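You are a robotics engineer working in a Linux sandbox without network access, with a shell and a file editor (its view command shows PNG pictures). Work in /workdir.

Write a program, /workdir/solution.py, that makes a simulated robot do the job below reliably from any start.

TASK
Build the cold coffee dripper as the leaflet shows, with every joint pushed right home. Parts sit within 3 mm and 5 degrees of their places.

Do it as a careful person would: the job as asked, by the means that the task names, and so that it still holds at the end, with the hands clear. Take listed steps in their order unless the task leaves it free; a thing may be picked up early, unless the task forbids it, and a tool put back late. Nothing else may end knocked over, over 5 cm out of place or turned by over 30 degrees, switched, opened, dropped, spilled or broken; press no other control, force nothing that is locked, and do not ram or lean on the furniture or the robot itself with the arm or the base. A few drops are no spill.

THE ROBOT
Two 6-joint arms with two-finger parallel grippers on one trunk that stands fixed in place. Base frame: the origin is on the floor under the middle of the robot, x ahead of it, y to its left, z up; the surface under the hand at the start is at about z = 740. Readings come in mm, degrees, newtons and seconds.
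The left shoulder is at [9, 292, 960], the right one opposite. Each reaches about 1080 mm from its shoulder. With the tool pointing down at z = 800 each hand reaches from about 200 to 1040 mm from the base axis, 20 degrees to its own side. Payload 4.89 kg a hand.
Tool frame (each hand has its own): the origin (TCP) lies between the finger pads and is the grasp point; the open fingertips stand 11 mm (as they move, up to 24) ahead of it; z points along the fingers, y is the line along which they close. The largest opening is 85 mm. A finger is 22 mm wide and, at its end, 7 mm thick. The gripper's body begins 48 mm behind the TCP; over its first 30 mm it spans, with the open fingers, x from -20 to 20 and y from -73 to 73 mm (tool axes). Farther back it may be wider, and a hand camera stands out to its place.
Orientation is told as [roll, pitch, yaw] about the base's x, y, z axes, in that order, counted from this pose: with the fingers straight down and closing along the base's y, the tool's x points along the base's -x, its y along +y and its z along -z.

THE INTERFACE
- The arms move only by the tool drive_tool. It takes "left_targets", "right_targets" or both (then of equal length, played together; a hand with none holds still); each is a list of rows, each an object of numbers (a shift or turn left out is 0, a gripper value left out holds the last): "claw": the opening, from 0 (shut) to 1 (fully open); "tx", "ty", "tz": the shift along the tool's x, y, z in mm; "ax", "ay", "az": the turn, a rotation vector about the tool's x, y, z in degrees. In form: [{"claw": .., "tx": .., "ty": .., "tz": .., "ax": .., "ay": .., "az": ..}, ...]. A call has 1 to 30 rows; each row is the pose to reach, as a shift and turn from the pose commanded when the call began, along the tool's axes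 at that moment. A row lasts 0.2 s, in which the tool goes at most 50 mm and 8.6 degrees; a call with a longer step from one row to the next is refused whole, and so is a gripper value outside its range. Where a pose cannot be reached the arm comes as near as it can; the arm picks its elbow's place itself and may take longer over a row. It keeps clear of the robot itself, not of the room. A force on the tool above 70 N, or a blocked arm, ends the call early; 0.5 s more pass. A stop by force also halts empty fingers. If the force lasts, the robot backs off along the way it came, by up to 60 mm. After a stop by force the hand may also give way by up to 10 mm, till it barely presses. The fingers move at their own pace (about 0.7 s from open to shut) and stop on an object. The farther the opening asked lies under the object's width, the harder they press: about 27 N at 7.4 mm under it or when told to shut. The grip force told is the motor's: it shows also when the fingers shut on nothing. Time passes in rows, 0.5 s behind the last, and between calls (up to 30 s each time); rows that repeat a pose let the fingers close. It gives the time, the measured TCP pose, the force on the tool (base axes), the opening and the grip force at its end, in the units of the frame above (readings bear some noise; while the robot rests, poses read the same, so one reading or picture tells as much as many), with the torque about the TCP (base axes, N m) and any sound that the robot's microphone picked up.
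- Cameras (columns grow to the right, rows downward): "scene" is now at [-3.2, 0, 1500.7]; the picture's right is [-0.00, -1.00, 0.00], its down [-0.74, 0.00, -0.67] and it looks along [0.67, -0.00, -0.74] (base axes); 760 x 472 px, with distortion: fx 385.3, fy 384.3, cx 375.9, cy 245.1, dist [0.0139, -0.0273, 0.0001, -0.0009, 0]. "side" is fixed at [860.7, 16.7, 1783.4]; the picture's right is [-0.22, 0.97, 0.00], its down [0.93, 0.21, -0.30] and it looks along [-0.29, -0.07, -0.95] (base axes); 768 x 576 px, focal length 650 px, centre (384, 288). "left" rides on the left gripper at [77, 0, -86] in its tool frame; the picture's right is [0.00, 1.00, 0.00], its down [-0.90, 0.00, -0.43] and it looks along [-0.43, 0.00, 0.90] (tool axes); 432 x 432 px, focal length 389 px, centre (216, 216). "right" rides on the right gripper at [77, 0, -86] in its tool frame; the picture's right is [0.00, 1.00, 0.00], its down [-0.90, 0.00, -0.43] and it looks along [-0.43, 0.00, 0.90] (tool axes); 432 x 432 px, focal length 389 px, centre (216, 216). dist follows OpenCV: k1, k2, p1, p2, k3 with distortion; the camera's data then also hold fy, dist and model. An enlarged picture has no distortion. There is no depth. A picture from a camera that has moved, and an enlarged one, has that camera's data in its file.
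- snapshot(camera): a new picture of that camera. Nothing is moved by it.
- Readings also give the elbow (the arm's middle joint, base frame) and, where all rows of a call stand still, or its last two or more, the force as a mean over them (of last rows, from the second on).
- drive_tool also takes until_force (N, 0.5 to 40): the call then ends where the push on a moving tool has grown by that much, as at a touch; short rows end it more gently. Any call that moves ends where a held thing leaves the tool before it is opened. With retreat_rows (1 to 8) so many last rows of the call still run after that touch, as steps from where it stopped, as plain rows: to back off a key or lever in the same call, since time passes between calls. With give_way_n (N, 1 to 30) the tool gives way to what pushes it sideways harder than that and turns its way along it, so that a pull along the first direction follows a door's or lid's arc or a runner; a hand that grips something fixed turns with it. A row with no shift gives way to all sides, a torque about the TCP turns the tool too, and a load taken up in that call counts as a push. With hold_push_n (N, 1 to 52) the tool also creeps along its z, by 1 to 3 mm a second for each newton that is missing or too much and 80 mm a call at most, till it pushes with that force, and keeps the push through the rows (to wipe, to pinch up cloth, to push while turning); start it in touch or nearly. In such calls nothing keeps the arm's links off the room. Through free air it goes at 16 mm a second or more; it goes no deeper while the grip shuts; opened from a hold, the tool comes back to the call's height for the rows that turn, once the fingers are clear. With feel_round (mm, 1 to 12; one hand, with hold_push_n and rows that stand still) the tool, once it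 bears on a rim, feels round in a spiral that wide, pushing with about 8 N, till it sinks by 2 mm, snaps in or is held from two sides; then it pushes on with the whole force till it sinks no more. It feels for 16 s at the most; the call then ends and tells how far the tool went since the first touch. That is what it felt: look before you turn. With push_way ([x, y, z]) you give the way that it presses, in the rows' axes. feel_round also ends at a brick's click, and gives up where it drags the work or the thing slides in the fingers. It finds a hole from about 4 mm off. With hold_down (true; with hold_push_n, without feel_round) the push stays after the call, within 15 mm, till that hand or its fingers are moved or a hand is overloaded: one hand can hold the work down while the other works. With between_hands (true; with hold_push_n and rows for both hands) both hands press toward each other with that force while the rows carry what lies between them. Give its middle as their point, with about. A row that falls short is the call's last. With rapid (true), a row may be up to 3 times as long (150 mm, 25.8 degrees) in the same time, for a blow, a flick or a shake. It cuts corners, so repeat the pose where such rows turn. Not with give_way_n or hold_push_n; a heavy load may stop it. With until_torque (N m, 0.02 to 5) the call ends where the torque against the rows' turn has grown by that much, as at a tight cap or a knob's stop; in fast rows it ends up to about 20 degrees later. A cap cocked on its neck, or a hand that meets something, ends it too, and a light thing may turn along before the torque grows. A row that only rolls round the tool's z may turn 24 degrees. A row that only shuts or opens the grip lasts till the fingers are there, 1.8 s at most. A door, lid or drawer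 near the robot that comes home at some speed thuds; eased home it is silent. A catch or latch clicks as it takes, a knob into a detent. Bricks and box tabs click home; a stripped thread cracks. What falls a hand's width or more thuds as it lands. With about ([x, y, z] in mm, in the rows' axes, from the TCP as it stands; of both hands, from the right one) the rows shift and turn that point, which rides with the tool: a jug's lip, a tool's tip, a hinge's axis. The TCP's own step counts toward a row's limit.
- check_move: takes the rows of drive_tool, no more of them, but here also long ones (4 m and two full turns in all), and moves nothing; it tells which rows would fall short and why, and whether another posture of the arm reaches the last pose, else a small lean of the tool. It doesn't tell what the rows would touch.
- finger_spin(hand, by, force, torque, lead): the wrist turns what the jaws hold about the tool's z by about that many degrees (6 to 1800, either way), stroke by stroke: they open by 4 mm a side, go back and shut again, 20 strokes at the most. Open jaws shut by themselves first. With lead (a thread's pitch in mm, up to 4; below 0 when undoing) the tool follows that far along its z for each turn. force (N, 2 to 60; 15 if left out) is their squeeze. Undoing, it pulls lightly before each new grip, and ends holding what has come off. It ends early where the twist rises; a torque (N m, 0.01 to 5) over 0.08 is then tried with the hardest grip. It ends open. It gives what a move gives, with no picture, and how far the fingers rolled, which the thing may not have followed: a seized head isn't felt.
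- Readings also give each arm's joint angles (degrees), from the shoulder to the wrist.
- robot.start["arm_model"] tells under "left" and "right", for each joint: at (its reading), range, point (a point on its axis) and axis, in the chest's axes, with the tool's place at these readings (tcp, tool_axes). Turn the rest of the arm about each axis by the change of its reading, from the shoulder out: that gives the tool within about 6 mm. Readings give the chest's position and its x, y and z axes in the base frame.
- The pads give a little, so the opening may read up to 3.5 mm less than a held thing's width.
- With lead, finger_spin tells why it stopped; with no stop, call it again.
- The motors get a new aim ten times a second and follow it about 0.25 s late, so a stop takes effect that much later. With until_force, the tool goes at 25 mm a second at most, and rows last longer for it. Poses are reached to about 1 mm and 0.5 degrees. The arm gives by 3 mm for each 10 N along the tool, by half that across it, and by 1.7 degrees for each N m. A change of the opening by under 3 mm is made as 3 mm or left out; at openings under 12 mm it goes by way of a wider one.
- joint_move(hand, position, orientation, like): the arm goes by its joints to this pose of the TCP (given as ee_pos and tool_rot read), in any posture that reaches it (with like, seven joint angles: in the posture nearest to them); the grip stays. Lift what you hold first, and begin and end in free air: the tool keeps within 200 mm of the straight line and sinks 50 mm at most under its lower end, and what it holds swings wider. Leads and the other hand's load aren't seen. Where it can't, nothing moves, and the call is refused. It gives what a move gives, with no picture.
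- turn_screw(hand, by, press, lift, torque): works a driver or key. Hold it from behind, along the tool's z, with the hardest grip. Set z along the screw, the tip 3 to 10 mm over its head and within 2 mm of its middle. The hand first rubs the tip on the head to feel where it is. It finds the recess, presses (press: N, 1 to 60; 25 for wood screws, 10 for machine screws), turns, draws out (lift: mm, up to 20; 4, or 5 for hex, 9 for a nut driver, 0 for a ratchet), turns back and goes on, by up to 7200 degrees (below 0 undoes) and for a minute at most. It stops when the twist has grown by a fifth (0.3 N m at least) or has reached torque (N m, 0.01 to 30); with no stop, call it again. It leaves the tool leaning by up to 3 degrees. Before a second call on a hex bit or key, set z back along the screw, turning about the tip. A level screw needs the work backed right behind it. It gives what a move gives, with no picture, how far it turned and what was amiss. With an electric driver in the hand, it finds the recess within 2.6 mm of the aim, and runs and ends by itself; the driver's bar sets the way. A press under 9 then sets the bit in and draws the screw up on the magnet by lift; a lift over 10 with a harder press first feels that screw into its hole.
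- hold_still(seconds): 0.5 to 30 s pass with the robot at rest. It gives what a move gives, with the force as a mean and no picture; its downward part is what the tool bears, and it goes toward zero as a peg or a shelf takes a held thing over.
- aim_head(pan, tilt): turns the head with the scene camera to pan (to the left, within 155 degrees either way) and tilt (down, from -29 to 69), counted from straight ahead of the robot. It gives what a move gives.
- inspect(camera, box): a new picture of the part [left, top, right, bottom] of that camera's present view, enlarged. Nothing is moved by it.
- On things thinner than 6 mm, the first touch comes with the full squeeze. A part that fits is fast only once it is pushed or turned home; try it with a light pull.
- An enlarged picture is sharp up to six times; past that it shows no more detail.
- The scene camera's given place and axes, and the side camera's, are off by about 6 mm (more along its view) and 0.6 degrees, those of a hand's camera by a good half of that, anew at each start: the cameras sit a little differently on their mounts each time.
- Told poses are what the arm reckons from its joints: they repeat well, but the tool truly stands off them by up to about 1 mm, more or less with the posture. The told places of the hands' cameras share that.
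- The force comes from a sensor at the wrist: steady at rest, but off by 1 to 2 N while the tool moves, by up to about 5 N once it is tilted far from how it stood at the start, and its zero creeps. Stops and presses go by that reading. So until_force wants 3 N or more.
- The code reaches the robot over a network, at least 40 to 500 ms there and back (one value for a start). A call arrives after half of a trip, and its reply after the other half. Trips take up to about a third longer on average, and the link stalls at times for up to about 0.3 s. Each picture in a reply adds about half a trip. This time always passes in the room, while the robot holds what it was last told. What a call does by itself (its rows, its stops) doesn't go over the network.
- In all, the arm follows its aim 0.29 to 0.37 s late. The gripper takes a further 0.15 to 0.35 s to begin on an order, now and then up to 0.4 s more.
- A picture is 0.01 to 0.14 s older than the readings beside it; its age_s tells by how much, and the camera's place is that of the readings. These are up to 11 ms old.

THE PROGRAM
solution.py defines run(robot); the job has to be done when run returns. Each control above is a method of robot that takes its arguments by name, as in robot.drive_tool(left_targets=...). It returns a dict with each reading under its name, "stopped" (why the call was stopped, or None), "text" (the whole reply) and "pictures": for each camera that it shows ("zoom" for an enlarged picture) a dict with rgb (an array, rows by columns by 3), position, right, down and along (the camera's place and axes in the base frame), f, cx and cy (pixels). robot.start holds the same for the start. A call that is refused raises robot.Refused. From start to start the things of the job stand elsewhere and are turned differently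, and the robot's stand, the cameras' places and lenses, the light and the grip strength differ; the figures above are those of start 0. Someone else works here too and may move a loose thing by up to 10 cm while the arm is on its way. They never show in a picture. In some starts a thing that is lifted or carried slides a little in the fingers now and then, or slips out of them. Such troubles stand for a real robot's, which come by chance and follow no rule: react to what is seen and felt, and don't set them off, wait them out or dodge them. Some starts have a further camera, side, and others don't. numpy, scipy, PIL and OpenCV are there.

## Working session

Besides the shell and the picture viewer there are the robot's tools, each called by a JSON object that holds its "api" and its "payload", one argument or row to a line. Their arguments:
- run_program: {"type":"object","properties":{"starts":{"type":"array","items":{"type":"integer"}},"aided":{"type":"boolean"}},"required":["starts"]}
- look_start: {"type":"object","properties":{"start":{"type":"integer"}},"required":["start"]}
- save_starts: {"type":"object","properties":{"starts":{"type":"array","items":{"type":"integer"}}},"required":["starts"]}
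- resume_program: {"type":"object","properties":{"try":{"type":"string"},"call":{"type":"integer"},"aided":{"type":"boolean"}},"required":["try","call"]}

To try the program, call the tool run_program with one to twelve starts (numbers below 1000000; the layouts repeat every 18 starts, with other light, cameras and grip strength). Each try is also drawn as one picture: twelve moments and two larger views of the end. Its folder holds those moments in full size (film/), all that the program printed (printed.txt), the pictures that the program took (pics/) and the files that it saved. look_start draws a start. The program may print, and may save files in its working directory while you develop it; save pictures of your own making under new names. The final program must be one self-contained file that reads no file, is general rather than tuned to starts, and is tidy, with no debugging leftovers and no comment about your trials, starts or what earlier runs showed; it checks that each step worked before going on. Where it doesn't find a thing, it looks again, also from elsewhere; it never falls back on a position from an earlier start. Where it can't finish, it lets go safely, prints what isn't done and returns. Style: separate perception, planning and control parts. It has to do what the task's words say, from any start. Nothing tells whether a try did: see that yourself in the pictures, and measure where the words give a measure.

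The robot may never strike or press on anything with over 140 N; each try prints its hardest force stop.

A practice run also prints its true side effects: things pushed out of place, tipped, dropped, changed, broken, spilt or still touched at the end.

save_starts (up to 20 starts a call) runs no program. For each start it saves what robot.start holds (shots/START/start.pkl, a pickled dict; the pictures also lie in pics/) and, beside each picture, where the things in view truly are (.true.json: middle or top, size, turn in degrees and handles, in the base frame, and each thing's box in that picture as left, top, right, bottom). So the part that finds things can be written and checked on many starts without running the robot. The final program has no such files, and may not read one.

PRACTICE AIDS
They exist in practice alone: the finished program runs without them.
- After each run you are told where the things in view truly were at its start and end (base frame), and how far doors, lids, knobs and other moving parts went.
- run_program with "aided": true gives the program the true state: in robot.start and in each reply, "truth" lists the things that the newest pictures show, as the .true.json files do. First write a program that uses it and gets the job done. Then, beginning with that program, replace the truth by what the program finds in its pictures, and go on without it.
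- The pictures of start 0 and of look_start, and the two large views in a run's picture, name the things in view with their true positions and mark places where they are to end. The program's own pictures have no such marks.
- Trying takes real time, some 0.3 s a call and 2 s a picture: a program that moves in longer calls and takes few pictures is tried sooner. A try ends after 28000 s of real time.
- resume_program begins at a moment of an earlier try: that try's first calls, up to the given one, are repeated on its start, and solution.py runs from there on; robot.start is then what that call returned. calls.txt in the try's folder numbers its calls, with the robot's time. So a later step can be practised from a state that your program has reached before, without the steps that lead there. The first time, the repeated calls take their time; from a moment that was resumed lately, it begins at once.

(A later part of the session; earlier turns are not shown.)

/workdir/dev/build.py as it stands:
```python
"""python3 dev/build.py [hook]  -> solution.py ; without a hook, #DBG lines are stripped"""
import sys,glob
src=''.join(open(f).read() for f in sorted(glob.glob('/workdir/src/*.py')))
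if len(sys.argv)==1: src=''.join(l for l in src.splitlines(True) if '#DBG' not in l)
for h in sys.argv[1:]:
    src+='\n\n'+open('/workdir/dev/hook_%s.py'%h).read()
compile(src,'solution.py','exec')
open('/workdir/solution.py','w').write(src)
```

```bash
cd /workdir && ls && wc -l src/* && python3 dev/build.py && wc -l solution.py && awk 'length>120' solution.py | head; grep -n "note(\|DBG" solution.py | head
```

```text
a.txt
b.txt
dev
m0.png
m1.png
m2.png
pics
runs
shots
solution.py
src
start0
summ.py
summ2.py
v.png
v2.png
v3.png
  274 src/a_geometry.py
  161 src/b_kit.py
  296 src/c_perception.py
  306 src/d_scene.py
  320 src/e_planning.py
  161 src/f_control.py
  469 src/g_job.py
 1987 total
1961 solution.py
```

```bash
cd /workdir && sed -n 1,450p solution.py
```

```text
"""Build the cold coffee dripper of the leaflet with a two-armed robot.

The parts are found by laying their edges over the pictures of the head and hand cameras.
Each is gripped clear of its neighbours, measured again in the fingers, set into its seat
under force control, pressed home, and checked by sight before the next one is fetched.

Sections: geometry, the kit, perception, planning, control, the job.
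Lengths are in mm, angles in degrees, forces in N. Poses are 4 x 4 matrices.
"""
from dataclasses import dataclass
from functools import cached_property
from itertools import product

import cv2
import numpy as np
from scipy.spatial.transform import Rotation


class Trouble(Exception):
    """A step did not go as planned."""


class NoWay(Trouble):
    """No clear route leads to a pose."""


# ======================================================================================
# Geometry
# ======================================================================================

UP = np.array([0.0, 0.0, 1.0])


def pose(position=(0, 0, 0), rotation=np.eye(3)):
    matrix = np.eye(4)
    matrix[:3, :3] = rotation
    matrix[:3, 3] = position
    return matrix


def shift(x=0.0, y=0.0, z=0.0):
    return pose((x, y, z))


def turn(x=0.0, y=0.0, z=0.0):
    """The pose of a rotation vector."""
    return pose(rotation=cv2.Rodrigues(np.radians(np.array([x, y, z], float)))[0])


def twist(six):
    """The pose of a shift and a rotation vector."""
    return shift(*six[:3]) @ turn(*six[3:])


def untwist(matrix):
    return np.r_[matrix[:3, 3], Rotation.from_matrix(matrix[:3, :3]).as_rotvec(degrees=True)]


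def inverse(matrix):
    back = matrix[:3, :3].T
    return pose(-back @ matrix[:3, 3], back)


def apply(matrix, points):
    return np.asarray(points, float) @ matrix[:3, :3].T + matrix[:3, 3]


def unit(vectors):
    return vectors / np.maximum(np.linalg.norm(vectors, axis=-1, keepdims=True), 1e-9)


def angle_between(a, b):
    return np.degrees(np.arccos(np.clip(np.sum(unit(a) * unit(b), axis=-1), -1, 1)))


def grid(*axes):
    """All combinations of the given values, one to a row."""
    return np.stack(np.meshgrid(*axes, indexing="ij"), axis=-1).reshape(-1, len(axes)).astype(float)


def rectangle(half_x, half_y, z, y=0.0):
    corners = [(-half_x, y - half_y, z), (half_x, y - half_y, z),
               (half_x, y + half_y, z), (-half_x, y + half_y, z)]
    return list(zip(corners, corners[1:] + corners[:1]))


def posts(half_x, half_y, low, high):
    return [((x, y, low), (x, y, high)) for x in (-half_x, half_x) for y in (-half_y, half_y)]


class Shape:
    """A rigid body whose origin lies in the middle of its foot, with z upward."""

    is_round = False

    def __init__(self, half_x, half_y, height, lines=(), circles=()):
        self.height = height
        self.half = np.array([half_x, half_y, height / 2])
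        self.middle = np.array([0.0, 0.0, height / 2])
        self.radius = np.linalg.norm(self.half)
        self.lines, self.circles = list(lines), list(circles)
        self.hull = grid(np.linspace(-half_x, half_x, 7), np.linspace(-half_y, half_y, 9), (0, height))
        self._creases = {}

    def contains(self, points):
        """Which points lie in opaque material."""
        return (np.abs(points - self.middle) < self.half - 0.05).all(axis=-1)

    def distance(self, points):
        """How far the points lie outside the body; negative inside."""
        beyond = np.abs(points - self.middle) - self.half
        return np.linalg.norm(np.maximum(beyond, 0), axis=-1) + np.minimum(beyond.max(axis=-1), 0)

    def difference(self, a, b):
        """How far (mm) the body's outline at one pose lies from that at another."""
        between = inverse(a) @ b
        turned = np.arccos(min(np.abs(np.diag(between)[:3]).min(), 1))
        return np.linalg.norm(apply(between, self.middle) - self.middle) + turned * self.radius

    def contours(self, eye):
        """The lines along which curved faces turn away from the eye."""
        return []

    def edges(self, eye, gap):
        """Points at about that gap along the edges that the eye can see, and their tangents."""
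        if gap not in self._creases:
            self._creases[gap] = ([self.along_line(line, gap) for line in self.lines]
                                  + [self.along_circle(circle, gap) for circle in self.circles])
        runs = self._creases[gap] + [self.along_line(line, gap) for line in self.contours(eye)]
        points, tangents = (np.vstack(column) for column in zip(*runs))
        seen = ~self.hides(points, eye)
        return points[seen], tangents[seen]

    def hides(self, points, eye):
        """Which points the body hides from the eye."""
        rays = unit(eye - points) + 1e-9
        a, b = ((self.middle + side * self.half - points) / rays for side in (-1, 1))
        enter = np.maximum(np.minimum(a, b).max(axis=1), 0.4)
        leave = np.maximum(a, b).min(axis=1)
        hidden = leave > enter
        steps = enter[hidden, None] + (leave - enter)[hidden, None] * np.linspace(0.05, 0.99, 24) ** 2
        hidden[hidden] = self.contains(points[hidden, None] + rays[hidden, None] * steps[..., None]).any(axis=1)
        return hidden

    @staticmethod
    def along_line(line, gap):
        start, end = np.array(line, float)
        count = max(1, round(np.linalg.norm(end - start) / gap))
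        share = (np.arange(count) + 1) / (count + 1)
        return start + share[:, None] * (end - start), np.tile(unit(end - start), (count, 1))

    @staticmethod
    def along_circle(circle, gap):
        radius, z = circle
        angles = np.linspace(0, 2 * np.pi, max(8, round(2 * np.pi * radius / gap)), endpoint=False)
        cos, sin, zero = np.cos(angles), np.sin(angles), np.zeros_like(angles)
        return np.c_[radius * cos, radius * sin, zero + z], np.c_[-sin, cos, zero]


class Block(Shape):
    def __init__(self, half_x, half_y, height):
        super().__init__(half_x, half_y, height, rectangle(half_x, half_y, height)
                         + rectangle(half_x, half_y, 0) + posts(half_x, half_y, 0, height))


class Plate(Block):
    """A block with a round hole (radius, depth) and pairs of slots (y, half x, half y, depth)."""

    def __init__(self, half_x, half_y, height, hole, slots):
        super().__init__(half_x, half_y, height)
        self.hole, self.slots = hole, slots
        self.circles = [(hole[0], height)]
        for y, slot_x, slot_y, _ in slots:
            self.lines += rectangle(slot_x, slot_y, height, y) + rectangle(slot_x, slot_y, height, -y)

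    def contains(self, points):
        x, y, below = np.abs(points[..., 0]), np.abs(points[..., 1]), self.height - points[..., 2]
        hollow = (np.hypot(x, y) < self.hole[0] + 0.05) & (below < self.hole[1] + 0.05)
        for at, slot_x, slot_y, depth in self.slots:
            hollow |= (x < slot_x + 0.05) & (np.abs(y - at) < slot_y + 0.05) & (below < depth + 0.05)
        return super().contains(points) & ~hollow


class Upright(Shape):
    """A board, wide along x, with a chamfered tenon at either end."""

    HALF_THICK, TENON, CHAMFER = 5.0, 11.5, 1.5

    def __init__(self, half_width, half_tenon, height):
        thick, tenon, chamfer = self.HALF_THICK, self.TENON, self.CHAMFER
        lines = posts(half_width, thick, tenon, height - tenon)
        for end, inward in ((0, 1), (height, -1)):
            neck, shoulder = end + inward * chamfer, end + inward * tenon
            lines += rectangle(half_tenon - chamfer, thick - chamfer, end)
            lines += rectangle(half_tenon, thick, neck) + posts(half_tenon, thick, neck, shoulder)
            for inner, outer in ((half_tenon, half_width), (-half_tenon, -half_width)):
                lines += [((outer, -thick, shoulder), (outer, thick, shoulder))]
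                lines += [((inner, y, shoulder), (outer, y, shoulder)) for y in (-thick, thick)]
        super().__init__(half_width, thick, height, lines)
        self.half_tenon = half_tenon

    def contains(self, points):
        x, y = np.abs(points[..., 0]), np.abs(points[..., 1])
        from_end = self.half[2] - np.abs(points[..., 2] - self.half[2])
        cut = np.maximum(self.CHAMFER - from_end, 0) + 0.05
        in_tenon = (x < self.half_tenon - cut) & (y < self.HALF_THICK - cut)
        return super().contains(points) & (in_tenon | (from_end > self.TENON + 0.05))


class Turned(Shape):
    """A body of revolution with an outer profile of (radius, z) and a bore (radius, floor).

    Above the height `glass_from` it can be seen through.
    """

    is_round = True

    def __init__(self, profile, circles, bore=(0, np.inf), glass_from=np.inf):
        self.profile, self.bore, self.glass_from = np.array(profile, float), bore, glass_from
        widest = self.profile[:, 0].max()
        super().__init__(widest, widest, self.profile[-1, 1], circles=circles)
        self.bands = [(a, b) for a, b in zip(self.profile, self.profile[1:]) if b[1] - a[1] > 2.5]
        self.hull = np.vstack([self.along_circle(corner, 8)[0] for corner in profile])

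    def contains(self, points):
        r, z = np.hypot(points[..., 0], points[..., 1]), points[..., 2]
        outer = np.interp(z, self.profile[:, 1], self.profile[:, 0], left=0, right=0)
        hollow = (r < self.bore[0] + 0.1) & (z > self.bore[1])
        return (r < outer - 0.1) & (z < self.glass_from) & ~hollow

    def distance(self, points):
        r, z = np.hypot(points[..., 0], points[..., 1]), points[..., 2]
        nearest = np.inf
        for (r0, z0), (r1, z1) in self.bands:
            out, up = r - max(r0, r1), np.maximum(z0 - z, z - z1)
            nearest = np.minimum(nearest, np.hypot(np.maximum(out, 0), np.maximum(up, 0))
                                 + np.minimum(np.maximum(out, up), 0))
        return nearest

    def difference(self, a, b):
        return np.linalg.norm(apply(a, self.middle) - apply(b, self.middle)) + (
            np.radians(angle_between(a[:3, 2], b[:3, 2])) * self.radius)

    def contours(self, eye):
        lines, bearing, reach = [], np.arctan2(eye[1], eye[0]), np.hypot(eye[0], eye[1]) + 1e-6
        for (r0, z0), (r1, z1) in self.bands:
            cosine = (r0 + (r1 - r0) / (z1 - z0) * (eye[2] - z0)) / reach
            if abs(cosine) < 0.75:
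                for angle in bearing + np.arccos(cosine) * np.array([-1, 1]):
                    cos, sin = np.cos(angle), np.sin(angle)
                    lines.append(((r0 * cos, r0 * sin, z0), (r1 * cos, r1 * sin, z1)))
        return lines


@dataclass(eq=False)
class Body:
    """A shape at a pose; the pose is None while it is not known."""
    shape: Shape
    pose: np.ndarray = None

    @property
    def middle(self):
        return apply(self.pose, self.shape.middle)

    def surroundings(self, margin):
        """Points that lie by the margin outside the body."""
        return apply(self.pose, self.shape.hull + margin * unit(self.shape.hull - self.shape.middle))

    def distance(self, points):
        return self.shape.distance(apply(inverse(self.pose), points))

    def hides(self, points, eye):
        into = inverse(self.pose)
        return self.shape.hides(apply(into, points), apply(into, eye))


# ======================================================================================
# The kit. The base's frame has x across it, away from the robot, and y along it.
# ======================================================================================

BASE = Plate(52, 88, 21.5, hole=(30, 6), slots=[(62, 20.4, 5.4, 14)])
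WIDE_PLANK = Plate(29, 80, 12, hole=(21.6, 12), slots=[(62, 20.4, 5.4, 12), (42, 14.4, 5.4, 12)])
NARROW_PLANK = Plate(29, 60, 12, hole=(16.1, 12), slots=[(42, 14.4, 5.4, 12)])
TALL_UPRIGHT = Upright(27.8, 20, 111)
SHORT_UPRIGHT = Upright(21.8, 14, 99)
GRADUATION = 12  # the rings on the glass vessels lie this far apart
BEAKER = Turned([(27, 0), (29, 2), (29, 72)],
                [(29, 72), (26, 72), (26, 6), (29, 2), *((29.3, 18.5 + GRADUATION * i) for i in range(4))],
                glass_from=0)
CUP = Turned([(3, 0), (17.5, 8), (19.5, 8), (21, 10), (21, 20), (25.5, 20), (25.5, 65)],
             [(25.5, 65), (22.1, 65), (25.5, 20), (21, 10)], bore=(22.1, 23))
TANK = Turned([(2, 0), (4, 7), (14, 7), (15.5, 8.5), (15.5, 19), (27.5, 19), (29, 20.5), (29, 85)],
              [(29, 85), (26, 85), (29, 20.5), (15.5, 19), (15.5, 8.5),
               *((29.3, 37.8 + GRADUATION * i) for i in range(4))], glass_from=19)
SPREADER = Turned([(20.4, 0), (21.6, 1.2), (21.6, 7), (25.5, 7), (25.5, 10), (7, 10), (7, 23), (6, 24)],
                  [(25.5, 10), (25.5, 7), (21.6, 1.2), (7, 10), (7, 23), (6, 24)])
LID = Turned([(24.3, 0), (25.5, 1.2), (25.5, 7), (29, 7), (29, 13), (9, 13), (9, 25), (7, 27)],
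             [(29, 13), (29, 7), (25.5, 1.2), (9, 13), (9, 25), (7, 27)])
VESSELS = (BEAKER, CUP, TANK)

# The moves after which a glass vessel looks nearly the same: by one ring, and end for end.
LOOKALIKES = {shape: [shift(z=GRADUATION * i) @ end for i in (0, -1, 1) for end in (shift(), shift(z=z) @ turn(x=180))]
              for shape, z in ((BEAKER, 73), (TANK, 111.6))}

TABLE_Z = 740.0
TABLE = Block(600, 900, 30)
TABLE_TOP = np.array([(-225, -620), (320, 620)])  # how far round the board's middle a part can lie
BOARD = Block(160, 390, 10)
HOLDER = Block(32, 14, 12.3)
CUP_RING = Turned([(26.7, 0), (26.7, 22)], [(26.7, 22), (21.7, 22)], bore=(21.7, 0))
TANK_RING = Turned([(21.2, 0), (21.2, 22)], [(21.2, 22), (16.2, 22)], bore=(16.2, 0))

# The parts board's layout, in its own frame.
BASE_ON_BOARD = shift(-30, 0, 10)
HOLDERS = {TALL_UPRIGHT: [shift(-60, y, 10) for y in (250, 320)],
           SHORT_UPRIGHT: [shift(-60, y, 10) for y in (-250, -320)]}
FIXTURES = ([(CUP_RING, shift(70, 260, 10)), (TANK_RING, shift(70, -235, 10))]
            + [(HOLDER, place) for places in HOLDERS.values() for place in places])

# The leaflet is a card that leans back on a prop; its frames of pictures make it easy to find.
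LEAFLET = Shape(40, 210, 300, [((-40, y, 7), (-40, y, 269.6)) for y in (-201, -100.5, 0, 100.5, 201)]
                + [((-40, -201, z), (-40, 201, z)) for z in (7, 94.6, 182, 269.6)]
                + [((-40, -210, z), (-40, 210, z)) for z in (0, 300)]
                + [((-40, y, 0), (-40, y, 300)) for y in (-210, 210)])
LEAFLET_LEAN = turn(y=30) @ shift(40)


@dataclass(eq=False)
class Part(Body):
    """A piece of the dripper.

    seat: its final pose in the base's frame. entry: how deep its joint is.
    rests_on: the names of the parts that take it.
    press_at: where along y the shut fingers press on its top, in turn.
    mouth: how deep they go into a vessel before their knuckles bear on its rim.
    origin: the pose from which it was last taken.
    mirages: places where it seemed to be, but was not when looked at closely.
    glimpse: the best of the close looks that did not convince.
    failed_grips: tool poses from which it could not be taken.
    """
    name: str = ""
    seat: np.ndarray = None
    entry: float = 0.0
    rests_on: tuple = ()
    press_at: tuple = (0,)
    mouth: float = 0.0
    mounted: bool = False
    origin: np.ndarray = None
    mirages: tuple = ()
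    glimpse: object = None
    failed_grips: tuple = ()


def new_kit():
    """The parts by name, in the order of the leaflet."""
    tall, short = ("right tall upright", "left tall upright"), ("left short upright", "right short upright")
    rows = [
        ("base", BASE, shift()),
        ("beaker", BEAKER, shift(z=16), 6, ("base",), (0,), 45),
        (tall[0], TALL_UPRIGHT, shift(0, -62, 10.5), 11.5, ("base",)),
        (tall[1], TALL_UPRIGHT, shift(0, 62, 10.5), 11.5, ("base",)),
        ("wide plank", WIDE_PLANK, shift(z=110), 11.5, tall, (-62, 62, -62)),
        ("filter cup", CUP, shift(z=102), 12, ("wide plank",), (0,), 41),
        ("spreader", SPREADER, shift(z=160), 7, ("filter cup",)),
        (short[0], SHORT_UPRIGHT, shift(0, 42, 110.5), 11.5, ("wide plank",)),
        (short[1], SHORT_UPRIGHT, shift(0, -42, 110.5), 11.5, ("wide plank",)),
        ("narrow plank", NARROW_PLANK, shift(z=198), 11.5, short, (-42, 42, -42)),
        ("tank", TANK, shift(z=191), 12, ("narrow plank",), (0,), 45),
        ("lid", LID, shift(z=269), 7, ("tank",)),
    ]
    return {name: Part(shape, None, name, *rest) for name, shape, *rest in rows}


# The gripper, in the tool's frame.
FULL_OPENING, FINGER_WIDTH = 85.0, 22.0
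POINTING_DOWN = turn(y=180)
HAND_CAMERA = shift(77, 0, -86) @ turn(y=-25.5) @ turn(z=90)


def fingertip(opening):
    """How far the fingertips stand ahead of the TCP."""
    return np.sqrt(57.5 ** 2 - (opening / 2 - 5.5) ** 2) - 33


@dataclass(eq=False)
class Hold:
    """A way to grip a shape: its width there, the tool's pose in its frame, and a cost for being a poor way."""
    width: float
    tool: np.ndarray
    cost: float


def holds(width, height, depth, *leans):
    """Holds across a shape's x at that height, with the tool leaning from its axis to either side.

    The tool leans about the line along which it closes. The fingers' corners reach `depth` farther in.
    """
    return [Hold(width, shift(z=height) @ turn(z=90) @ POINTING_DOWN @ turn(y=side * lean)
                 @ shift(z=depth - FINGER_WIDTH / 2 * np.sin(np.radians(lean)) - fingertip(width)), lean / 20)
            for lean in leans for side in ((1, -1) if lean else (1,))]


def upright_holds(shape):
    """By its edges: from above while it stands, else aslant with the fingers clear of the ground."""
    width, height = 2 * shape.half[0], shape.height
    return (holds(width, height - 23, 14, 0, 15, 30) + holds(width, 0.6 * height, 2, 45)
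            + holds(width, 0.6 * height, 7.5, 60))


def lying(shape):
    """The attitude in which a flat shape lies on its face, lengthwise along y."""
    return turn(x=90) if isinstance(shape, Upright) else np.eye(4)


def flat_holds(shape):
    """For a flat shape that leans on something: by its edges, more or less deeply, or by its faces."""
    thick, width, length = np.sort(2 * shape.half)
    ways = [(width, 0, depth, 1 - depth / 2) for depth in (thick / 2 - 1.3, 1, -1.5)] + [(thick, 90, 15 - width / 2, 2)]
    return [Hold(across, shift(*shape.middle) @ inverse(lying(shape)) @ shift(y=along * length) @ turn(y=roll)
                 @ turn(z=yaw) @ POINTING_DOWN @ shift(z=depth - fingertip(across)), cost + 3 * along)
            for (across, roll, depth, cost), along, yaw in product(ways, (0, 0.27), (90, -90))]


SLANTS, STEEP, SIDEWAYS = (0, 15, 30, 45, 60), (0, 12), (45, 75, 90, 105, 120)

# The holds with which a part can be set into its seat.
HOLDS = {BEAKER: holds(58, 58, 20, *SLANTS), CUP: holds(51, 50, 20, *SLANTS), TANK: holds(58, 70, 20, *SLANTS),
         TALL_UPRIGHT: upright_holds(TALL_UPRIGHT), SHORT_UPRIGHT: upright_holds(SHORT_UPRIGHT),
         WIDE_PLANK: holds(58, 6, 4, *STEEP), NARROW_PLANK: holds(58, 6, 4, *STEEP),
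         SPREADER: holds(14, 17, 5.5, *STEEP), LID: holds(18, 20, 5.5, *STEEP)}

# Further holds, which serve to lay a part down in a better way.
TURNING_HOLDS = {BEAKER: holds(58, 36, 20, 90, 135), CUP: holds(51, 40, 20, 90, 135), TANK: holds(58, 50, 20, 90, 135),
                 SPREADER: holds(51, 8.5, 10, *SIDEWAYS), LID: holds(58, 10, 10, *SIDEWAYS),
                 **{shape: flat_holds(shape) for shape in (TALL_UPRIGHT, SHORT_UPRIGHT, WIDE_PLANK, NARROW_PLANK)}}


# ======================================================================================
# Perception
# ======================================================================================

DIRECTIONS = 8
CLEAREST = 127  # the strength of the clearest edge, in maps of one byte a pixel
FIXED = 1e-4  # the spread of an unknown that is not to change


class View:
    """A picture with its pinhole camera. A hand's picture also knows the tool's pose."""

    def __init__(self, picture, camera, tool=None, opening=None):
```

```bash
cd /workdir && sed -n 450,1040p solution.py
```

```text
    def __init__(self, picture, camera, tool=None, opening=None):
        self.rgb, self.camera, self.tool = picture["rgb"], camera, tool
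        self.focal = picture["f"]
        self.centre = np.array([picture["cx"], picture["cy"]]) - 0.5
        self.size = np.array(self.rgb.shape[1::-1])
        self.image = cv2.GaussianBlur(np.sqrt(self.rgb.astype(np.float32) + 8), (0, 0), 0.8)
        self.grain = float(np.median(np.linalg.norm(np.diff(self.image[::3], axis=1), axis=2)))
        self.blind = np.ones(self.rgb.shape[:2], np.uint8)
        self.blind[4:-4, 4:-4] = 0
        if tool is not None:
            for corners in self._finger_boxes(opening):
                self.cover(self.blind, apply(tool, corners))

    @staticmethod
    def _finger_boxes(opening):
        inner, tip = opening / 2, fingertip(opening)
        for side in (-1, 1):
            yield grid((-12, 12), side * (inner + np.array([-1, 8.5])), (tip - 39, tip + 1.5))
            yield grid((-9, 9), side * (inner + np.array([5, 18])), (tip - 39, tip - 5))
            yield np.vstack([grid((-20, 20), side * (inner + np.array([0, 31])), (tip - 52, tip - 39)),
                             grid((-20, 20), (side * 8, side * 72), (-65,))])

    @property
    def eye(self):
        return self.camera[:3, 3]

    def pixels(self, points):
        """The picture's (column, row) of points in the camera's frame."""
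        return points[..., :2] / np.maximum(points[..., 2:], 1) * self.focal + self.centre

    def project(self, points):
        return self.pixels(apply(inverse(self.camera), points))

    def cover(self, mask, points, margin=2):
        """Mark in the mask where the convex hull of the points shows."""
        outline = cv2.convexHull(np.clip(self.project(points), -2e4, 2e4).round().astype(np.int32))
        cv2.fillConvexPoly(mask, outline, 1)
        cv2.polylines(mask, [outline], True, 1, 2 * margin)

    def cover_body(self, mask, body):
        """Mark in the mask where the body shows; of a block, on which things may lie, only its edges."""
        pieces = [body.shape.hull]
        if isinstance(body.shape, Block):
            rings = [body.shape.along_circle(circle, 8)[0] for circle in body.shape.circles]
            pieces = body.shape.lines + [chord for ring in rings for chord in zip(ring, np.roll(ring, 1, axis=0))]
        for points in (apply(body.pose, piece) for piece in pieces):
            if apply(inverse(self.camera), points)[:, 2].min() > 20:
                self.cover(mask, points, margin=round(1 + 1.5 * self.scale_at(points.mean(axis=0))))

    def scale_at(self, point):
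        """Pixels to the mm."""
        return self.focal / max(apply(inverse(self.camera), point)[2], 100)

    def frames(self, points):
        """Which points lie within the picture's frame."""
        pixels = self.project(points)
        return ((pixels > 0) & (pixels < self.size)).all(axis=-1)

    @cached_property
    def edge_layers(self):
        """For each direction across an edge, how clearly each pixel shows one."""
        rows, columns = np.mgrid[-5:6, -5:6]
        slopes, rises = [], []
        for angle in np.arange(DIRECTIONS) * np.pi / DIRECTIONS:
            across = columns * np.cos(angle) + rows * np.sin(angle)
            along = rows * np.cos(angle) - columns * np.sin(angle)
            kernel = across * np.exp(-0.5 * (across / 0.7) ** 2 - 0.5 * (along / 2.2) ** 2)
            slope = np.linalg.norm(cv2.filter2D(self.image, -1, kernel / np.sum(kernel * across)), axis=2)
            slopes.append(slope)
            rises.append(slope - cv2.erode(slope, ((np.abs(along) < 0.6) & (np.abs(across) < 3.6)).astype(np.uint8)))
        steepest, rises = np.max(slopes, axis=0), (np.maximum(rise - (self.grain + 0.015), 0) for rise in rises)
        return [cv2.convertScaleAbs((slope > 0.85 * steepest) * rise / (rise + 0.05 + self.grain), alpha=CLEAREST)
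                for slope, rise in zip(slopes, rises)]

    def shows(self, pixels):
        column, row = np.clip(pixels.round(), 0, self.size - 1).astype(int).T
        return self.blind[row, column] == 0

    def crossings(self, pixels, normals, reach):
        """Offsets (px) and weights of the sharp edges that cross each normal within reach."""
        offsets = np.arange(-round(reach) - 4, round(reach) + 4.1, 0.5)
        along = normals[:, ::-1] * (-1, 1)
        profiles = 0
        for step in (-3, -1.5, 0, 1.5, 3):
            at = ((pixels + step * along)[:, None] + normals[:, None] * offsets[:, None]).astype(np.float32)
            profiles += cv2.remap(self.image, at, None, cv2.INTER_LINEAR, borderMode=cv2.BORDER_REPLICATE) / 5
        slope = np.linalg.norm(profiles[:, 2:] - profiles[:, :-2], axis=2)
        window = np.ones((1, 13), np.uint8)
        highest, lowest = cv2.dilate(slope, window)[:, 1:-1], cv2.erode(slope, window)[:, 1:-1]
        before, here, after = slope[:, :-2], slope[:, 1:-1], slope[:, 2:]
        rise = np.maximum(here - lowest - (1.5 * self.grain + 0.015), 0)
        peaks = (here >= before) & (here > after) & (here > 0.3 * highest)
        exact = offsets[2:-2] + 0.25 * (before - after) / np.minimum(before - 2 * here + after, -1e-6)
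        return exact, peaks * rise / (rise + 0.08 + self.grain)


def project_edges(view, placed, points, tangents):
    """Pixels and unit normals of edge points; `placed` is their frame's pose before the camera."""
    pixels = view.pixels(apply(placed, points))
    along = unit(view.pixels(apply(placed, points + 0.1 * tangents)) - pixels)
    return pixels, along[:, ::-1] * (1, -1)


def unhidden(points, eye, others):
    """Which points none of the other bodies hides from the eye."""
    seen = np.ones(len(points), bool)
    if len(points):
        middle = points.mean(axis=0)
        spread = np.linalg.norm(points - middle, axis=1).max()
        for body in others:
            off_sight = np.linalg.norm(np.cross(body.middle - eye, unit(middle - eye)))
            if off_sight < spread + body.shape.radius:
                seen &= ~body.hides(points, eye)
    return seen


class Sighting:
    """A shape in one view. `placing` gives its pose before the camera for a vector of unknowns."""

    def __init__(self, shape, view, placing, others=()):
        self.shape, self.view, self.placing, self.others = shape, view, placing, others

    def match(self, unknowns, reach):
        """Collect the picture's edges within reach (mm) of the shape's; False if few are in sight."""
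        view, placed = self.view, self.placing(unknowns)
        self.scale = view.focal / max(apply(placed, self.shape.middle)[2], 50)
        gap = 2.5 if self.shape.radius < 150 else 10
        points, tangents = self.shape.edges(inverse(placed)[:3, 3], gap)
        pixels, normals = project_edges(view, placed, points, tangents)
        keep = view.shows(pixels) & unhidden(apply(view.camera @ placed, points), view.eye, self.others)
        self.points, self.pixels, self.normals = points[keep], pixels[keep], normals[keep]
        if keep.sum() < 12:
            return False
        self.offsets, self.weights = view.crossings(self.pixels, self.normals, reach * self.scale)
        self.matched_at = unknowns.copy()
        self.slopes = np.array([self.moved(unknowns + 0.01 * axis) / 0.01 for axis in np.eye(len(unknowns))]).T
        return True

    def moved(self, unknowns):
        """How far (px) each edge point lies along its normal from where it was matched."""
        pixels = self.view.pixels(apply(self.placing(unknowns), self.points))
        return np.sum((pixels - self.pixels) * self.normals, axis=1)

    def pull(self, unknowns, blur):
        """The normal equations that draw the edge points to the edges within about blur (mm)."""
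        width = max(blur * self.scale, 0.7)
        misses = self.offsets - (self.slopes @ (unknowns - self.matched_at))[:, None]
        kernel = self.weights * np.exp(-0.5 * (misses / width) ** 2)
        total = kernel.sum(axis=1)
        weighted = self.slopes.T * (total / (total + 0.3) / (3 * width) ** 2)
        return weighted @ self.slopes, weighted @ ((kernel * misses).sum(axis=1) / (total + 1e-9))

    def hits(self, unknowns):
        """For each edge point, how well the picture bears it out, from 0 to 1."""
        near = np.abs(self.offsets - self.moved(unknowns)[:, None]) < max(0.5 * self.scale, 1.0)
        return np.minimum((self.weights * near).max(axis=1) * 2, 1)


def adjust(sightings, spread, reach):
    """The unknowns, expected within `spread` of zero, that lay the shapes' edges on the pictures'.

    Also gives the hits of each sighting that is in sight.
    """
    unknowns, stiffness = np.zeros(len(spread)), np.diag(1 / np.square(spread))
    for stage in (reach, reach / 2, 1.0):
        active = [sighting for sighting in sightings if sighting.match(unknowns, stage * 1.3)]
        for blur in np.geomspace(stage * 0.6, stage * 0.25, 7):
            pulls = [sighting.pull(unknowns, blur) for sighting in active]
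            unknowns = unknowns + np.linalg.solve(stiffness + sum(p[0] for p in pulls),
                                                  sum(p[1] for p in pulls) - stiffness @ unknowns)
    return unknowns, [sighting.hits(unknowns) for sighting in active]


@dataclass
class Fit:
    """A measured pose, the move from the guess to it, and the share of edges that are borne out."""
    pose: np.ndarray
    move: np.ndarray
    support: float


def support_of(hits):
    """The share of edge points that are borne out; a mere sliver of a body counts for little."""
    return float(sum(h.sum() for h in hits) / max(sum(len(h) for h in hits) + 10, 80))


def fit(bodies, views, spread, others=(), reach=3.0, frame=None):
    """Refine the first body's pose; the rest move along with it.

    They may shift and turn by about `spread` in `frame`, else about the first one's middle.
    """
    frame = shift(*bodies[0].middle) if frame is None else frame

    def placing(view, body):
        outer, inner = inverse(view.camera) @ frame, inverse(frame) @ body.pose
        return lambda unknowns: outer @ twist(unknowns) @ inner

    sightings = [Sighting(body.shape, view, placing(view, body), [o for o in (*others, *bodies) if o is not body])
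                 for view in views for body in bodies]
    unknowns, hits = adjust(sightings, spread, reach)
    move = frame @ twist(unknowns) @ inverse(frame)
    return Fit(move @ bodies[0].pose, move, support_of(hits))


def calibrate_hand(views, base_pose, mount):
    """The camera's pose on the tool, and the base's Fit, from views of the base out of several poses."""
    def placing(view):
        outer = inverse(view.tool) @ base_pose
        return lambda x: inverse(mount @ twist(x[4:])) @ outer @ twist([*x[:3], 0, 0, x[3]])

    sightings = [Sighting(BASE, view, placing(view)) for view in views]
    unknowns, hits = adjust(sightings, (10, 10, 3, 2, 5, 5, 5, 0.5, 0.5, 0.5), reach=6.0)
    measured = base_pose @ twist([*unknowns[:3], 0, 0, unknowns[3]])
    return mount @ twist(unknowns[4:]), Fit(measured, measured @ inverse(base_pose), support_of(hits))


class EdgeMap:
    """For each pixel and direction, whether a view shows an edge near it that no known body explains."""

    def __init__(self, view, tolerance, known):
        self.view = view
        covered = view.blind.copy()
        for body in known:
            view.cover_body(covered, body)
        radius = max(1, round(tolerance))
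        disc = cv2.getStructuringElement(cv2.MORPH_ELLIPSE, (2 * radius + 1,) * 2)
        self.open = 1 - covered
        near = [cv2.GaussianBlur(cv2.dilate(layer * self.open, disc), (0, 0), radius / 2) * self.open
                for layer in view.edge_layers]
        self.near = np.array([cv2.addWeighted(near[i], 1, near[i - DIRECTIONS // 2], -0.4, 0, dtype=cv2.CV_8S)
                              for i in range(DIRECTIONS)])

    def cells(self, points):
        """The (rows, columns) at which points in the camera's frame show."""
        column, row = np.moveaxis(np.clip(self.view.pixels(points) + 0.5, 0, self.view.size - 1).astype(int), -1, 0)
        return row, column

    def clutter(self, places, radius):
        """The mean edge strength within radius (px) of each place, and how much of that is in sight."""
        cells, box = self.cells(apply(inverse(self.view.camera), places)), (2 * round(radius) + 1,) * 2
        return [cv2.blur(layer.astype(np.float32), box, borderType=cv2.BORDER_CONSTANT)[cells]
                for layer in (self.near.max(axis=0) / CLEAREST, self.open)]

    def score(self, shape, start, shifts):
        """For each shift of the start pose, the edges' summed strength and how many are in sight."""
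        into = inverse(self.view.camera)
        placed = into @ shift(*shifts.mean(axis=0)) @ start
        points, tangents = shape.edges(inverse(placed)[:3, 3], 6 if shape.radius < 150 else 20)
        normals = project_edges(self.view, placed, points, tangents)[1]
        layers = np.round(np.arctan2(normals[:, 1], normals[:, 0]) / np.pi * DIRECTIONS).astype(int) % DIRECTIONS
        row, column = self.cells(apply(into @ start, points).astype(np.float32)
                                 + (shifts @ into[:3, :3].T).astype(np.float32)[:, None])
        return self.near[layers, row, column].sum(axis=1) / CLEAREST, self.open[row, column].sum(axis=1)


def edge_maps(views, near, tolerance, known=()):
    """The views' EdgeMaps with a tolerance in mm, as it shows at the point `near`."""
    return [EdgeMap(view, tolerance * view.scale_at(near), known) for view in views]


def likely_poses(shape, trials, maps, count, apart):
    """The poses that match best and differ by `apart` (mm). A trial is a pose and shifts of it."""
    matches = []
    for start, shifts in trials:
        sums = [edge_map.score(shape, start, shifts) for edge_map in maps
                if edge_map.view.frames(apply(start, shape.middle) + shifts).any()]
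        if sums:
            strength, in_sight = np.sum(sums, axis=0)
            scores = strength / (in_sight + 25)
            matches += [(scores[i], shift(*shifts[i]) @ start) for i in np.argsort(-scores)[:3]]
    chosen = []
    for _, match in sorted(matches, key=lambda scored: -scored[0]):
        if all(shape.difference(match, other) > apart for other in chosen):
            chosen.append(match)
            if len(chosen) == count:
                break
    return chosen


def best_fit(shape, guesses, views, spread, others=(), frame=None, allowed=None):
    fits = [fit([Body(shape, guess)], views, spread, others, frame=frame) for guess in guesses]
    return max(filter(allowed, fits), key=lambda found: found.support, default=Fit(None, None, 0.0))


def set_down(shape, attitudes, places, ground, rises=(0,)):
    """Trials with the shape's middle over each place, in each attitude, and by each rise above the ground."""
    tiles = np.unique(places // 120, axis=0, return_inverse=True)[1].ravel()
    for attitude in attitudes:
< truncated lines 289-308 >
...pe in VESSELS]


def all_attitudes(shape):
    if shape.is_round:
        return [turn(z=yaw) @ turn(y=tilt) for tilt in range(0, 181, 15)
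                for yaw in np.linspace(0, 360, 1 + int(0.6 * shape.radius * np.sin(np.radians(tilt))), endpoint=False)]
    poises = [turn(x=pitch) @ turn(y=roll) @ lying(shape) for pitch in range(-70, 71, 14) for roll in range(0, 180, 30)]
    return [turn(z=yaw) @ poise for yaw in range(0, 180, 10) for poise in poises + [np.eye(4)]]


@dataclass
class Search:
    """How to seek a part: in which attitudes and how far above the ground, at how many places that are a step
    apart, with what tolerance for its edges, how many guesses are followed up, and which support is enough."""
    attitudes: callable
    rises: tuple
    places: int
    step: float
    tolerance: float
    guesses: int
    enough: float


QUICK = Search(usual_attitudes, (0,), 5000, 4, 3, 12, 0.6)
THOROUGH = Search(all_attitudes, (0, 9, 18), 400, 8, 4.5, 24, 0.42)
CONVINCING = 0.7  # the support that leaves no doubt


def is_plausible(shape, found):
    """Whether a Fit from close by is worth acting on; the edges of vessels show less clearly."""
    return found.support > (0.55 if shape in VESSELS else 0.66)


class Scene:
    """What is known of the things on the table."""

    def __init__(self):
        self.parts = new_kit()
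        self.base = self.parts["base"]
        self.base.mounted = True
        self.table = Body(TABLE, shift(600, 0, TABLE_Z - TABLE.height))
        self.board, self.leaflet, self.fixtures = Body(BOARD), Body(LEAFLET), []

    def lay_out(self, board_pose):
        """Place the board with its fixtures, and expect the uprights in their holders."""
        self.board.pose = board_pose
        self.table.pose[2, 3] = board_pose[2, 3] - TABLE.height
        self.fixtures = [Body(shape, board_pose @ place) for shape, place in FIXTURES]
        for shape, places in HOLDERS.items():
            for part, place in zip((part for part in self.loose if part.shape is shape), places):
                part.pose = board_pose @ place @ shift(z=1.5)

    def put_base(self, base_pose):
        """Place the base, and expect the board round it."""
        self.base.pose = base_pose
        self.lay_out(base_pose @ inverse(BASE_ON_BOARD))

    @property
    def tower(self):
        return [part for part in self.parts.values() if part.mounted]

    @property
    def loose(self):
        return [part for part in self.parts.values() if not part.mounted]

    def move_tower(self, move):
        for part in self.tower:
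            part.pose = move @ part.pose

    def carriers(self, part):
        return [self.parts[name] for name in part.rests_on]

    def seat_of(self, part):
        """Where the part belongs, going by how the tops of its carriers stand."""
        offsets = [apply(carrier.pose - self.base.pose @ carrier.seat, (0, 0, carrier.shape.height))
                   for carrier in self.carriers(part)]
        return shift(*np.mean(offsets, axis=0)) @ self.base.pose @ part.seat

    def misfit(self, part):
        """How far a part stands beside its seat and above it, and by what angle it is turned."""
        off = untwist(inverse(self.seat_of(part)) @ part.pose)
        angle = angle_between(part.pose[:3, 2], UP) if part.shape.is_round else np.linalg.norm(off[3:])
        return np.hypot(*off[:2]), off[2], angle

    def leans(self, part, limit=1.6):
        """Whether the part is an upright that stands too far aslant for a plank to go onto it."""
        return isinstance(part.shape, Upright) and angle_between(part.pose[:3, 2], UP) > limit

    def things(self, but=None):
        """The known bodies that stand on the ground."""
        bodies = [*self.parts.values(), *self.fixtures, self.leaflet]
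        return [body for body in bodies if body.pose is not None and body is not but]

    def grounds(self):
        return [body for body in (self.table, self.board) if body.pose is not None]

    def bodies(self, but=None):
        return self.things(but) + self.grounds()

    def ground(self, places):
        """The height of the table, the board or the tower's topmost plate at places (x, y)."""
        heights = np.full(places.shape[:-1], self.board.pose[2, 3])
        for body in (self.board, *(part for part in self.tower if isinstance(part.shape, Plate))):
            over = (np.abs((places - body.pose[:2, 3]) @ body.pose[:2, :2]) < body.shape.half[:2]).all(axis=-1)
            heights[over] = body.pose[2, 3] + body.shape.height
        return heights

    def resting(self, shape, attitude, place):
        """The pose of a shape that rests in that attitude with its middle over the place."""
        start, shifts = next(set_down(shape, [attitude], place[None], self.ground))
        return shift(*shifts[0]) @ start

    def settled(self, shape, measured):
        """A measured pose, raised if it would reach a little into the ground."""
        hull = apply(measured, shape.hull)
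        depths = self.ground(hull[:, :2]) - hull[:, 2]
        return shift(z=depths[depths < 2].max(initial=0)) @ measured

    def free_places(self, part):
        """The roomiest place (x, y) on either half of the board."""
        places = self.places_round(self.board.middle, 105, 330)[::3]
        points = np.c_[places, self.ground(places)]
        room = np.min([body.distance(points) for body in self.things(but=part)]
                      + [self.base.distance(points) - 50], axis=0)
        left = places[:, 1] > self.board.middle[1]
        return [places[half][np.argmax(room[half])] for half in (left, ~left)]

    def zones(self, scale):
        """The corners of patches that together cover the board, and its surroundings as far as the scale says."""
        return [apply(self.board.pose, grid((x - 130, x + 130), (y - 180, y + 180), (0, 70)) * (scale, scale, 1))
                for x, y in ((-115, 340), (115, 340), (115, 0), (-115, 0), (-115, -340), (115, -340))]

    def find_base(self, views, places, yaws):
        height = TABLE_Z + BOARD.height
        trials = set_down(BASE, [turn(z=yaw) for yaw in yaws], places, lambda at: np.full(at.shape[:-1], height))
        maps = edge_maps(views, (*places.mean(axis=0), height), 4)
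        return best_fit(BASE, likely_poses(BASE, trials, maps, 4, 8), views, (8, 8, 4, FIXED, FIXED, 3))

    def find_board(self, views):
        """The board's Fit with its fixtures, wherever on it the base has been put."""
        shifts = grid(np.arange(-120, 121, 4), np.arange(-120, 121, 4), (0,))
        trials = [(shift(*self.board.pose[:3, 3]) @ turn(z=yaw), shifts) for yaw in np.arange(-12, 12.1, 0.75)]
        guesses = likely_poses(BOARD, trials, edge_maps(views, self.board.middle, 4), 4, 10)
        fits = [fit([Body(BOARD, guess), *(Body(shape, guess @ place) for shape, place in FIXTURES)], views,
                    (5, 5, FIXED, FIXED, FIXED, 1), reach=5) for guess in (self.board.pose, *guesses)]
        return max(fits, key=lambda found: found.support)

    def find_leaflet(self, views):
        frame = self.board.pose
        shifts = grid(np.arange(160, 330, 6), np.arange(-220, 220, 6), (0,)) @ frame[:3, :3].T
        trials = [(frame @ turn(z=yaw) @ LEAFLET_LEAN, shifts) for yaw in range(-24, 25, 2)]
        maps = edge_maps(views, apply(frame, (300, 0, 130)), 6)
        return best_fit(LEAFLET, likely_poses(LEAFLET, trials, maps, 4, 10), views, (8, 8, 2, 0.5, 1, 2))

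    def places_round(self, middle, half_x, half_y):
        """A fine grid of places (x, y), along the board's axes."""
        offsets = grid(np.arange(-half_x, half_x + 1, 4), np.arange(-half_y, half_y + 1, 4))
        return middle[:2] + offsets @ self.board.pose[:2, :2].T

    def is_possible(self, part, where):
        """Whether the part would be over the table, and in the way of nothing, at that pose."""
        core = apply(where, part.shape.middle + part.shape.half * grid(*[(-0.6, 0, 0.6)] * 3))
        solids = [body for body in self.bodies(but=part) if body not in self.fixtures + self.carriers(part)]
        inside = np.any([body.distance(core) < 0 for body in solids], axis=0)
        place = (core.mean(axis=0) - self.board.middle)[:2]
        return inside.mean() < 0.25 and (TABLE_TOP[0] < place).all() and (place < TABLE_TOP[1]).all()

    def busy_places(self, part, maps, places, count):
        """So many of the places that are free for the part, round which the views show the most unexplained edges."""
        points = np.c_[places, self.ground(places) + 20]
        clutter, in_sight = np.sum([edge_map.clutter(points, 35 * edge_map.view.scale_at(points.mean(axis=0)))
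                                    * edge_map.view.frames(points)[None] for edge_map in maps], axis=0)
        merit = clutter / (in_sight + 0.5)
        for body in self.things(but=part):
            merit[body.distance(points) < -5] = 0
        for mirage in part.mirages:
            merit[np.linalg.norm(places - mirage[:2], axis=1) < 30] = 0
        return places[np.argsort(-merit)[:count]]

    def fit_part(self, part, guesses, views, spread, allowed=None):
        """The best Fit from the guesses, and from the poses in which the part looks nearly the same."""
        shape, others = part.shape, self.things(but=part)
        found = best_fit(shape, guesses, views, spread, others, allowed=allowed)
        if found.pose is None:
            return found
        alike = [found.pose @ move for move in LOOKALIKES.get(shape, [shift()])]
        return best_fit(shape, alike, views, spread, others, allowed=allowed)

    def search(self, part, views, area, how, aloft=()):
        """The best Fit of a part on the ground between two corners (x, y), or in the trials `aloft`."""
        shape, middle, known = part.shape, (*area.mean(axis=0), TABLE_Z + 30), [*self.things(but=part), self.board]
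        coarse = edge_maps(views, middle, how.tolerance, known)
        places = self.busy_places(part, coarse, grid(*(np.arange(*ends, how.step) for ends in area.T)), how.places)
        trials = [*set_down(shape, how.attitudes(shape), places, self.ground, how.rises), *aloft]
        guesses = likely_poses(shape, trials, coarse, how.guesses, 2 * how.step)
        if how is THOROUGH:
            fine = edge_maps(views, middle, 2, known)
            guesses = sum((likely_poses(shape, nearby(shape, guess, 8, 6), fine, 1, 0) for guess in guesses), [])
        return self.fit_part(part, guesses, views, (4, 4, 3, 6, 6, 6), lambda found: self.is_possible(part, found.pose))

    def doubted(self, views):
        """The loose parts that the views do not clearly show where they are thought to be."""
        doubtful = []
        for part in self.loose:
            if part.pose is not None:
                found = fit([part], views, (3, 3, 2, 3, 3, 3), self.things(but=part))
                if found.support > QUICK.enough:
                    part.pose = found.pose
                else:
                    doubtful.append(part)
        return doubtful

    def find_missing(self, views, zones):
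        """Seek in the zones the loose parts whose poses are not known; gives the finds that are open to doubt."""
        corners, doubtful = np.vstack(zones)[:, :2], []
        area = np.clip([corners.min(axis=0), corners.max(axis=0)], *self.board.middle[:2] + TABLE_TOP)
        for how in (QUICK, THOROUGH):
            fits, sought = {}, [part for part in self.loose if part.pose is None]
            while sought:
                fits.update({part: self.search(part, views, area, how) for part in sought if part not in fits})
                best = max(sought, key=lambda part: fits[part].support)
                if fits[best].support < how.enough:
                    break
                best.pose = fits[best].pose
                sought.remove(best)
                if fits[best].support < CONVINCING:
                    doubtful.append(best)
                fits = {part: found for part, found in fits.items()
                        if found.pose is None or self.is_possible(part, found.pose)}
        return doubtful

    def refine(self, part, views, guess):
        """The best Fit of a part that is within a centimetre of the guessed pose."""
        maps = edge_maps(views, guess[:3, 3], 1.5)
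        guesses = likely_poses(part.shape, nearby(part.shape, guess, 10, 5), maps, 5, 2)
        return self.fit_part(part, [guess, *guesses], views, (3, 3, 2, 4, 4, 4))

    def refine_widely(self, part, views):
        """The best Fit of a loose part, which may also have been nudged or have toppled."""
        found = self.refine(part, views, part.pose)
        if found.support < CONVINCING:
            area = part.middle[:2] + np.array([[-40], [40]])
            other = self.search(part, views, area, THOROUGH, nearby(part.shape, part.pose, 32, 36, count=7))
            if other.support > found.support:
                return self.refine(part, views, other.pose)
        return found

    def refine_held(self, held, view):
        """The Fit of a held Body, which may have slid or swung between the finger pads."""
        tool = view.tool
        shifts = grid(np.arange(-20, 21, 2), (0,), np.arange(-12, 41, 2)) @ tool[:3, :3].T
        trials = [(tool @ turn(y=angle) @ inverse(tool) @ held.pose, shifts) for angle in range(-30, 31, 3)]
        guesses = likely_poses(held.shape, trials, edge_maps([view], held.middle, 1.5), 8, 2)
        slid = best_fit(held.shape, [held.pose, *guesses], [view], (2, 0.4, 1, 0.4, 2, 0.4), frame=tool)
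        fast = fit([held], [view], (0.3, 0.3, 0.15, 0.2, 0.3, 0.2), reach=2, frame=tool)
        return slid if slid.support > fast.support + 0.04 else fast

    def align_tower(self, part, views, others=()):
        """Move the tower to where the views show the parts that take this one; gives their support."""
        bodies = self.carriers(part)
        if bodies[0].shape is TANK:
            bodies += self.carriers(bodies[0])
        slack = (1.5, 1.5, 1.0 if len(views) > 1 else 0.2, FIXED, FIXED, FIXED if bodies[0].shape.is_round else 0.3)
        others = [*(body for body in self.tower if body not in bodies), *others]

        def fit_after(move):
            found = fit([Body(body.shape, move @ body.pose) for body in bodies], views, slack, others)
            return Fit(found.pose, found.move @ move, found.support)

        found = fit_after(shift())
        if found.support < 0.5:
            shifted = (fit_after(shift(*offset)) for offset in grid(*[np.arange(-10, 11, 5)] * 2))
            found = max((each for each in shifted if each.support > 0.6), key=lambda each: each.support, default=found)
        if found.support > 0.4:
            self.move_tower(found.move)
        return found.support


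# ======================================================================================
# Planning
# ======================================================================================

STANDOFF = 75.0  # how far before a part the open fingers line up
```

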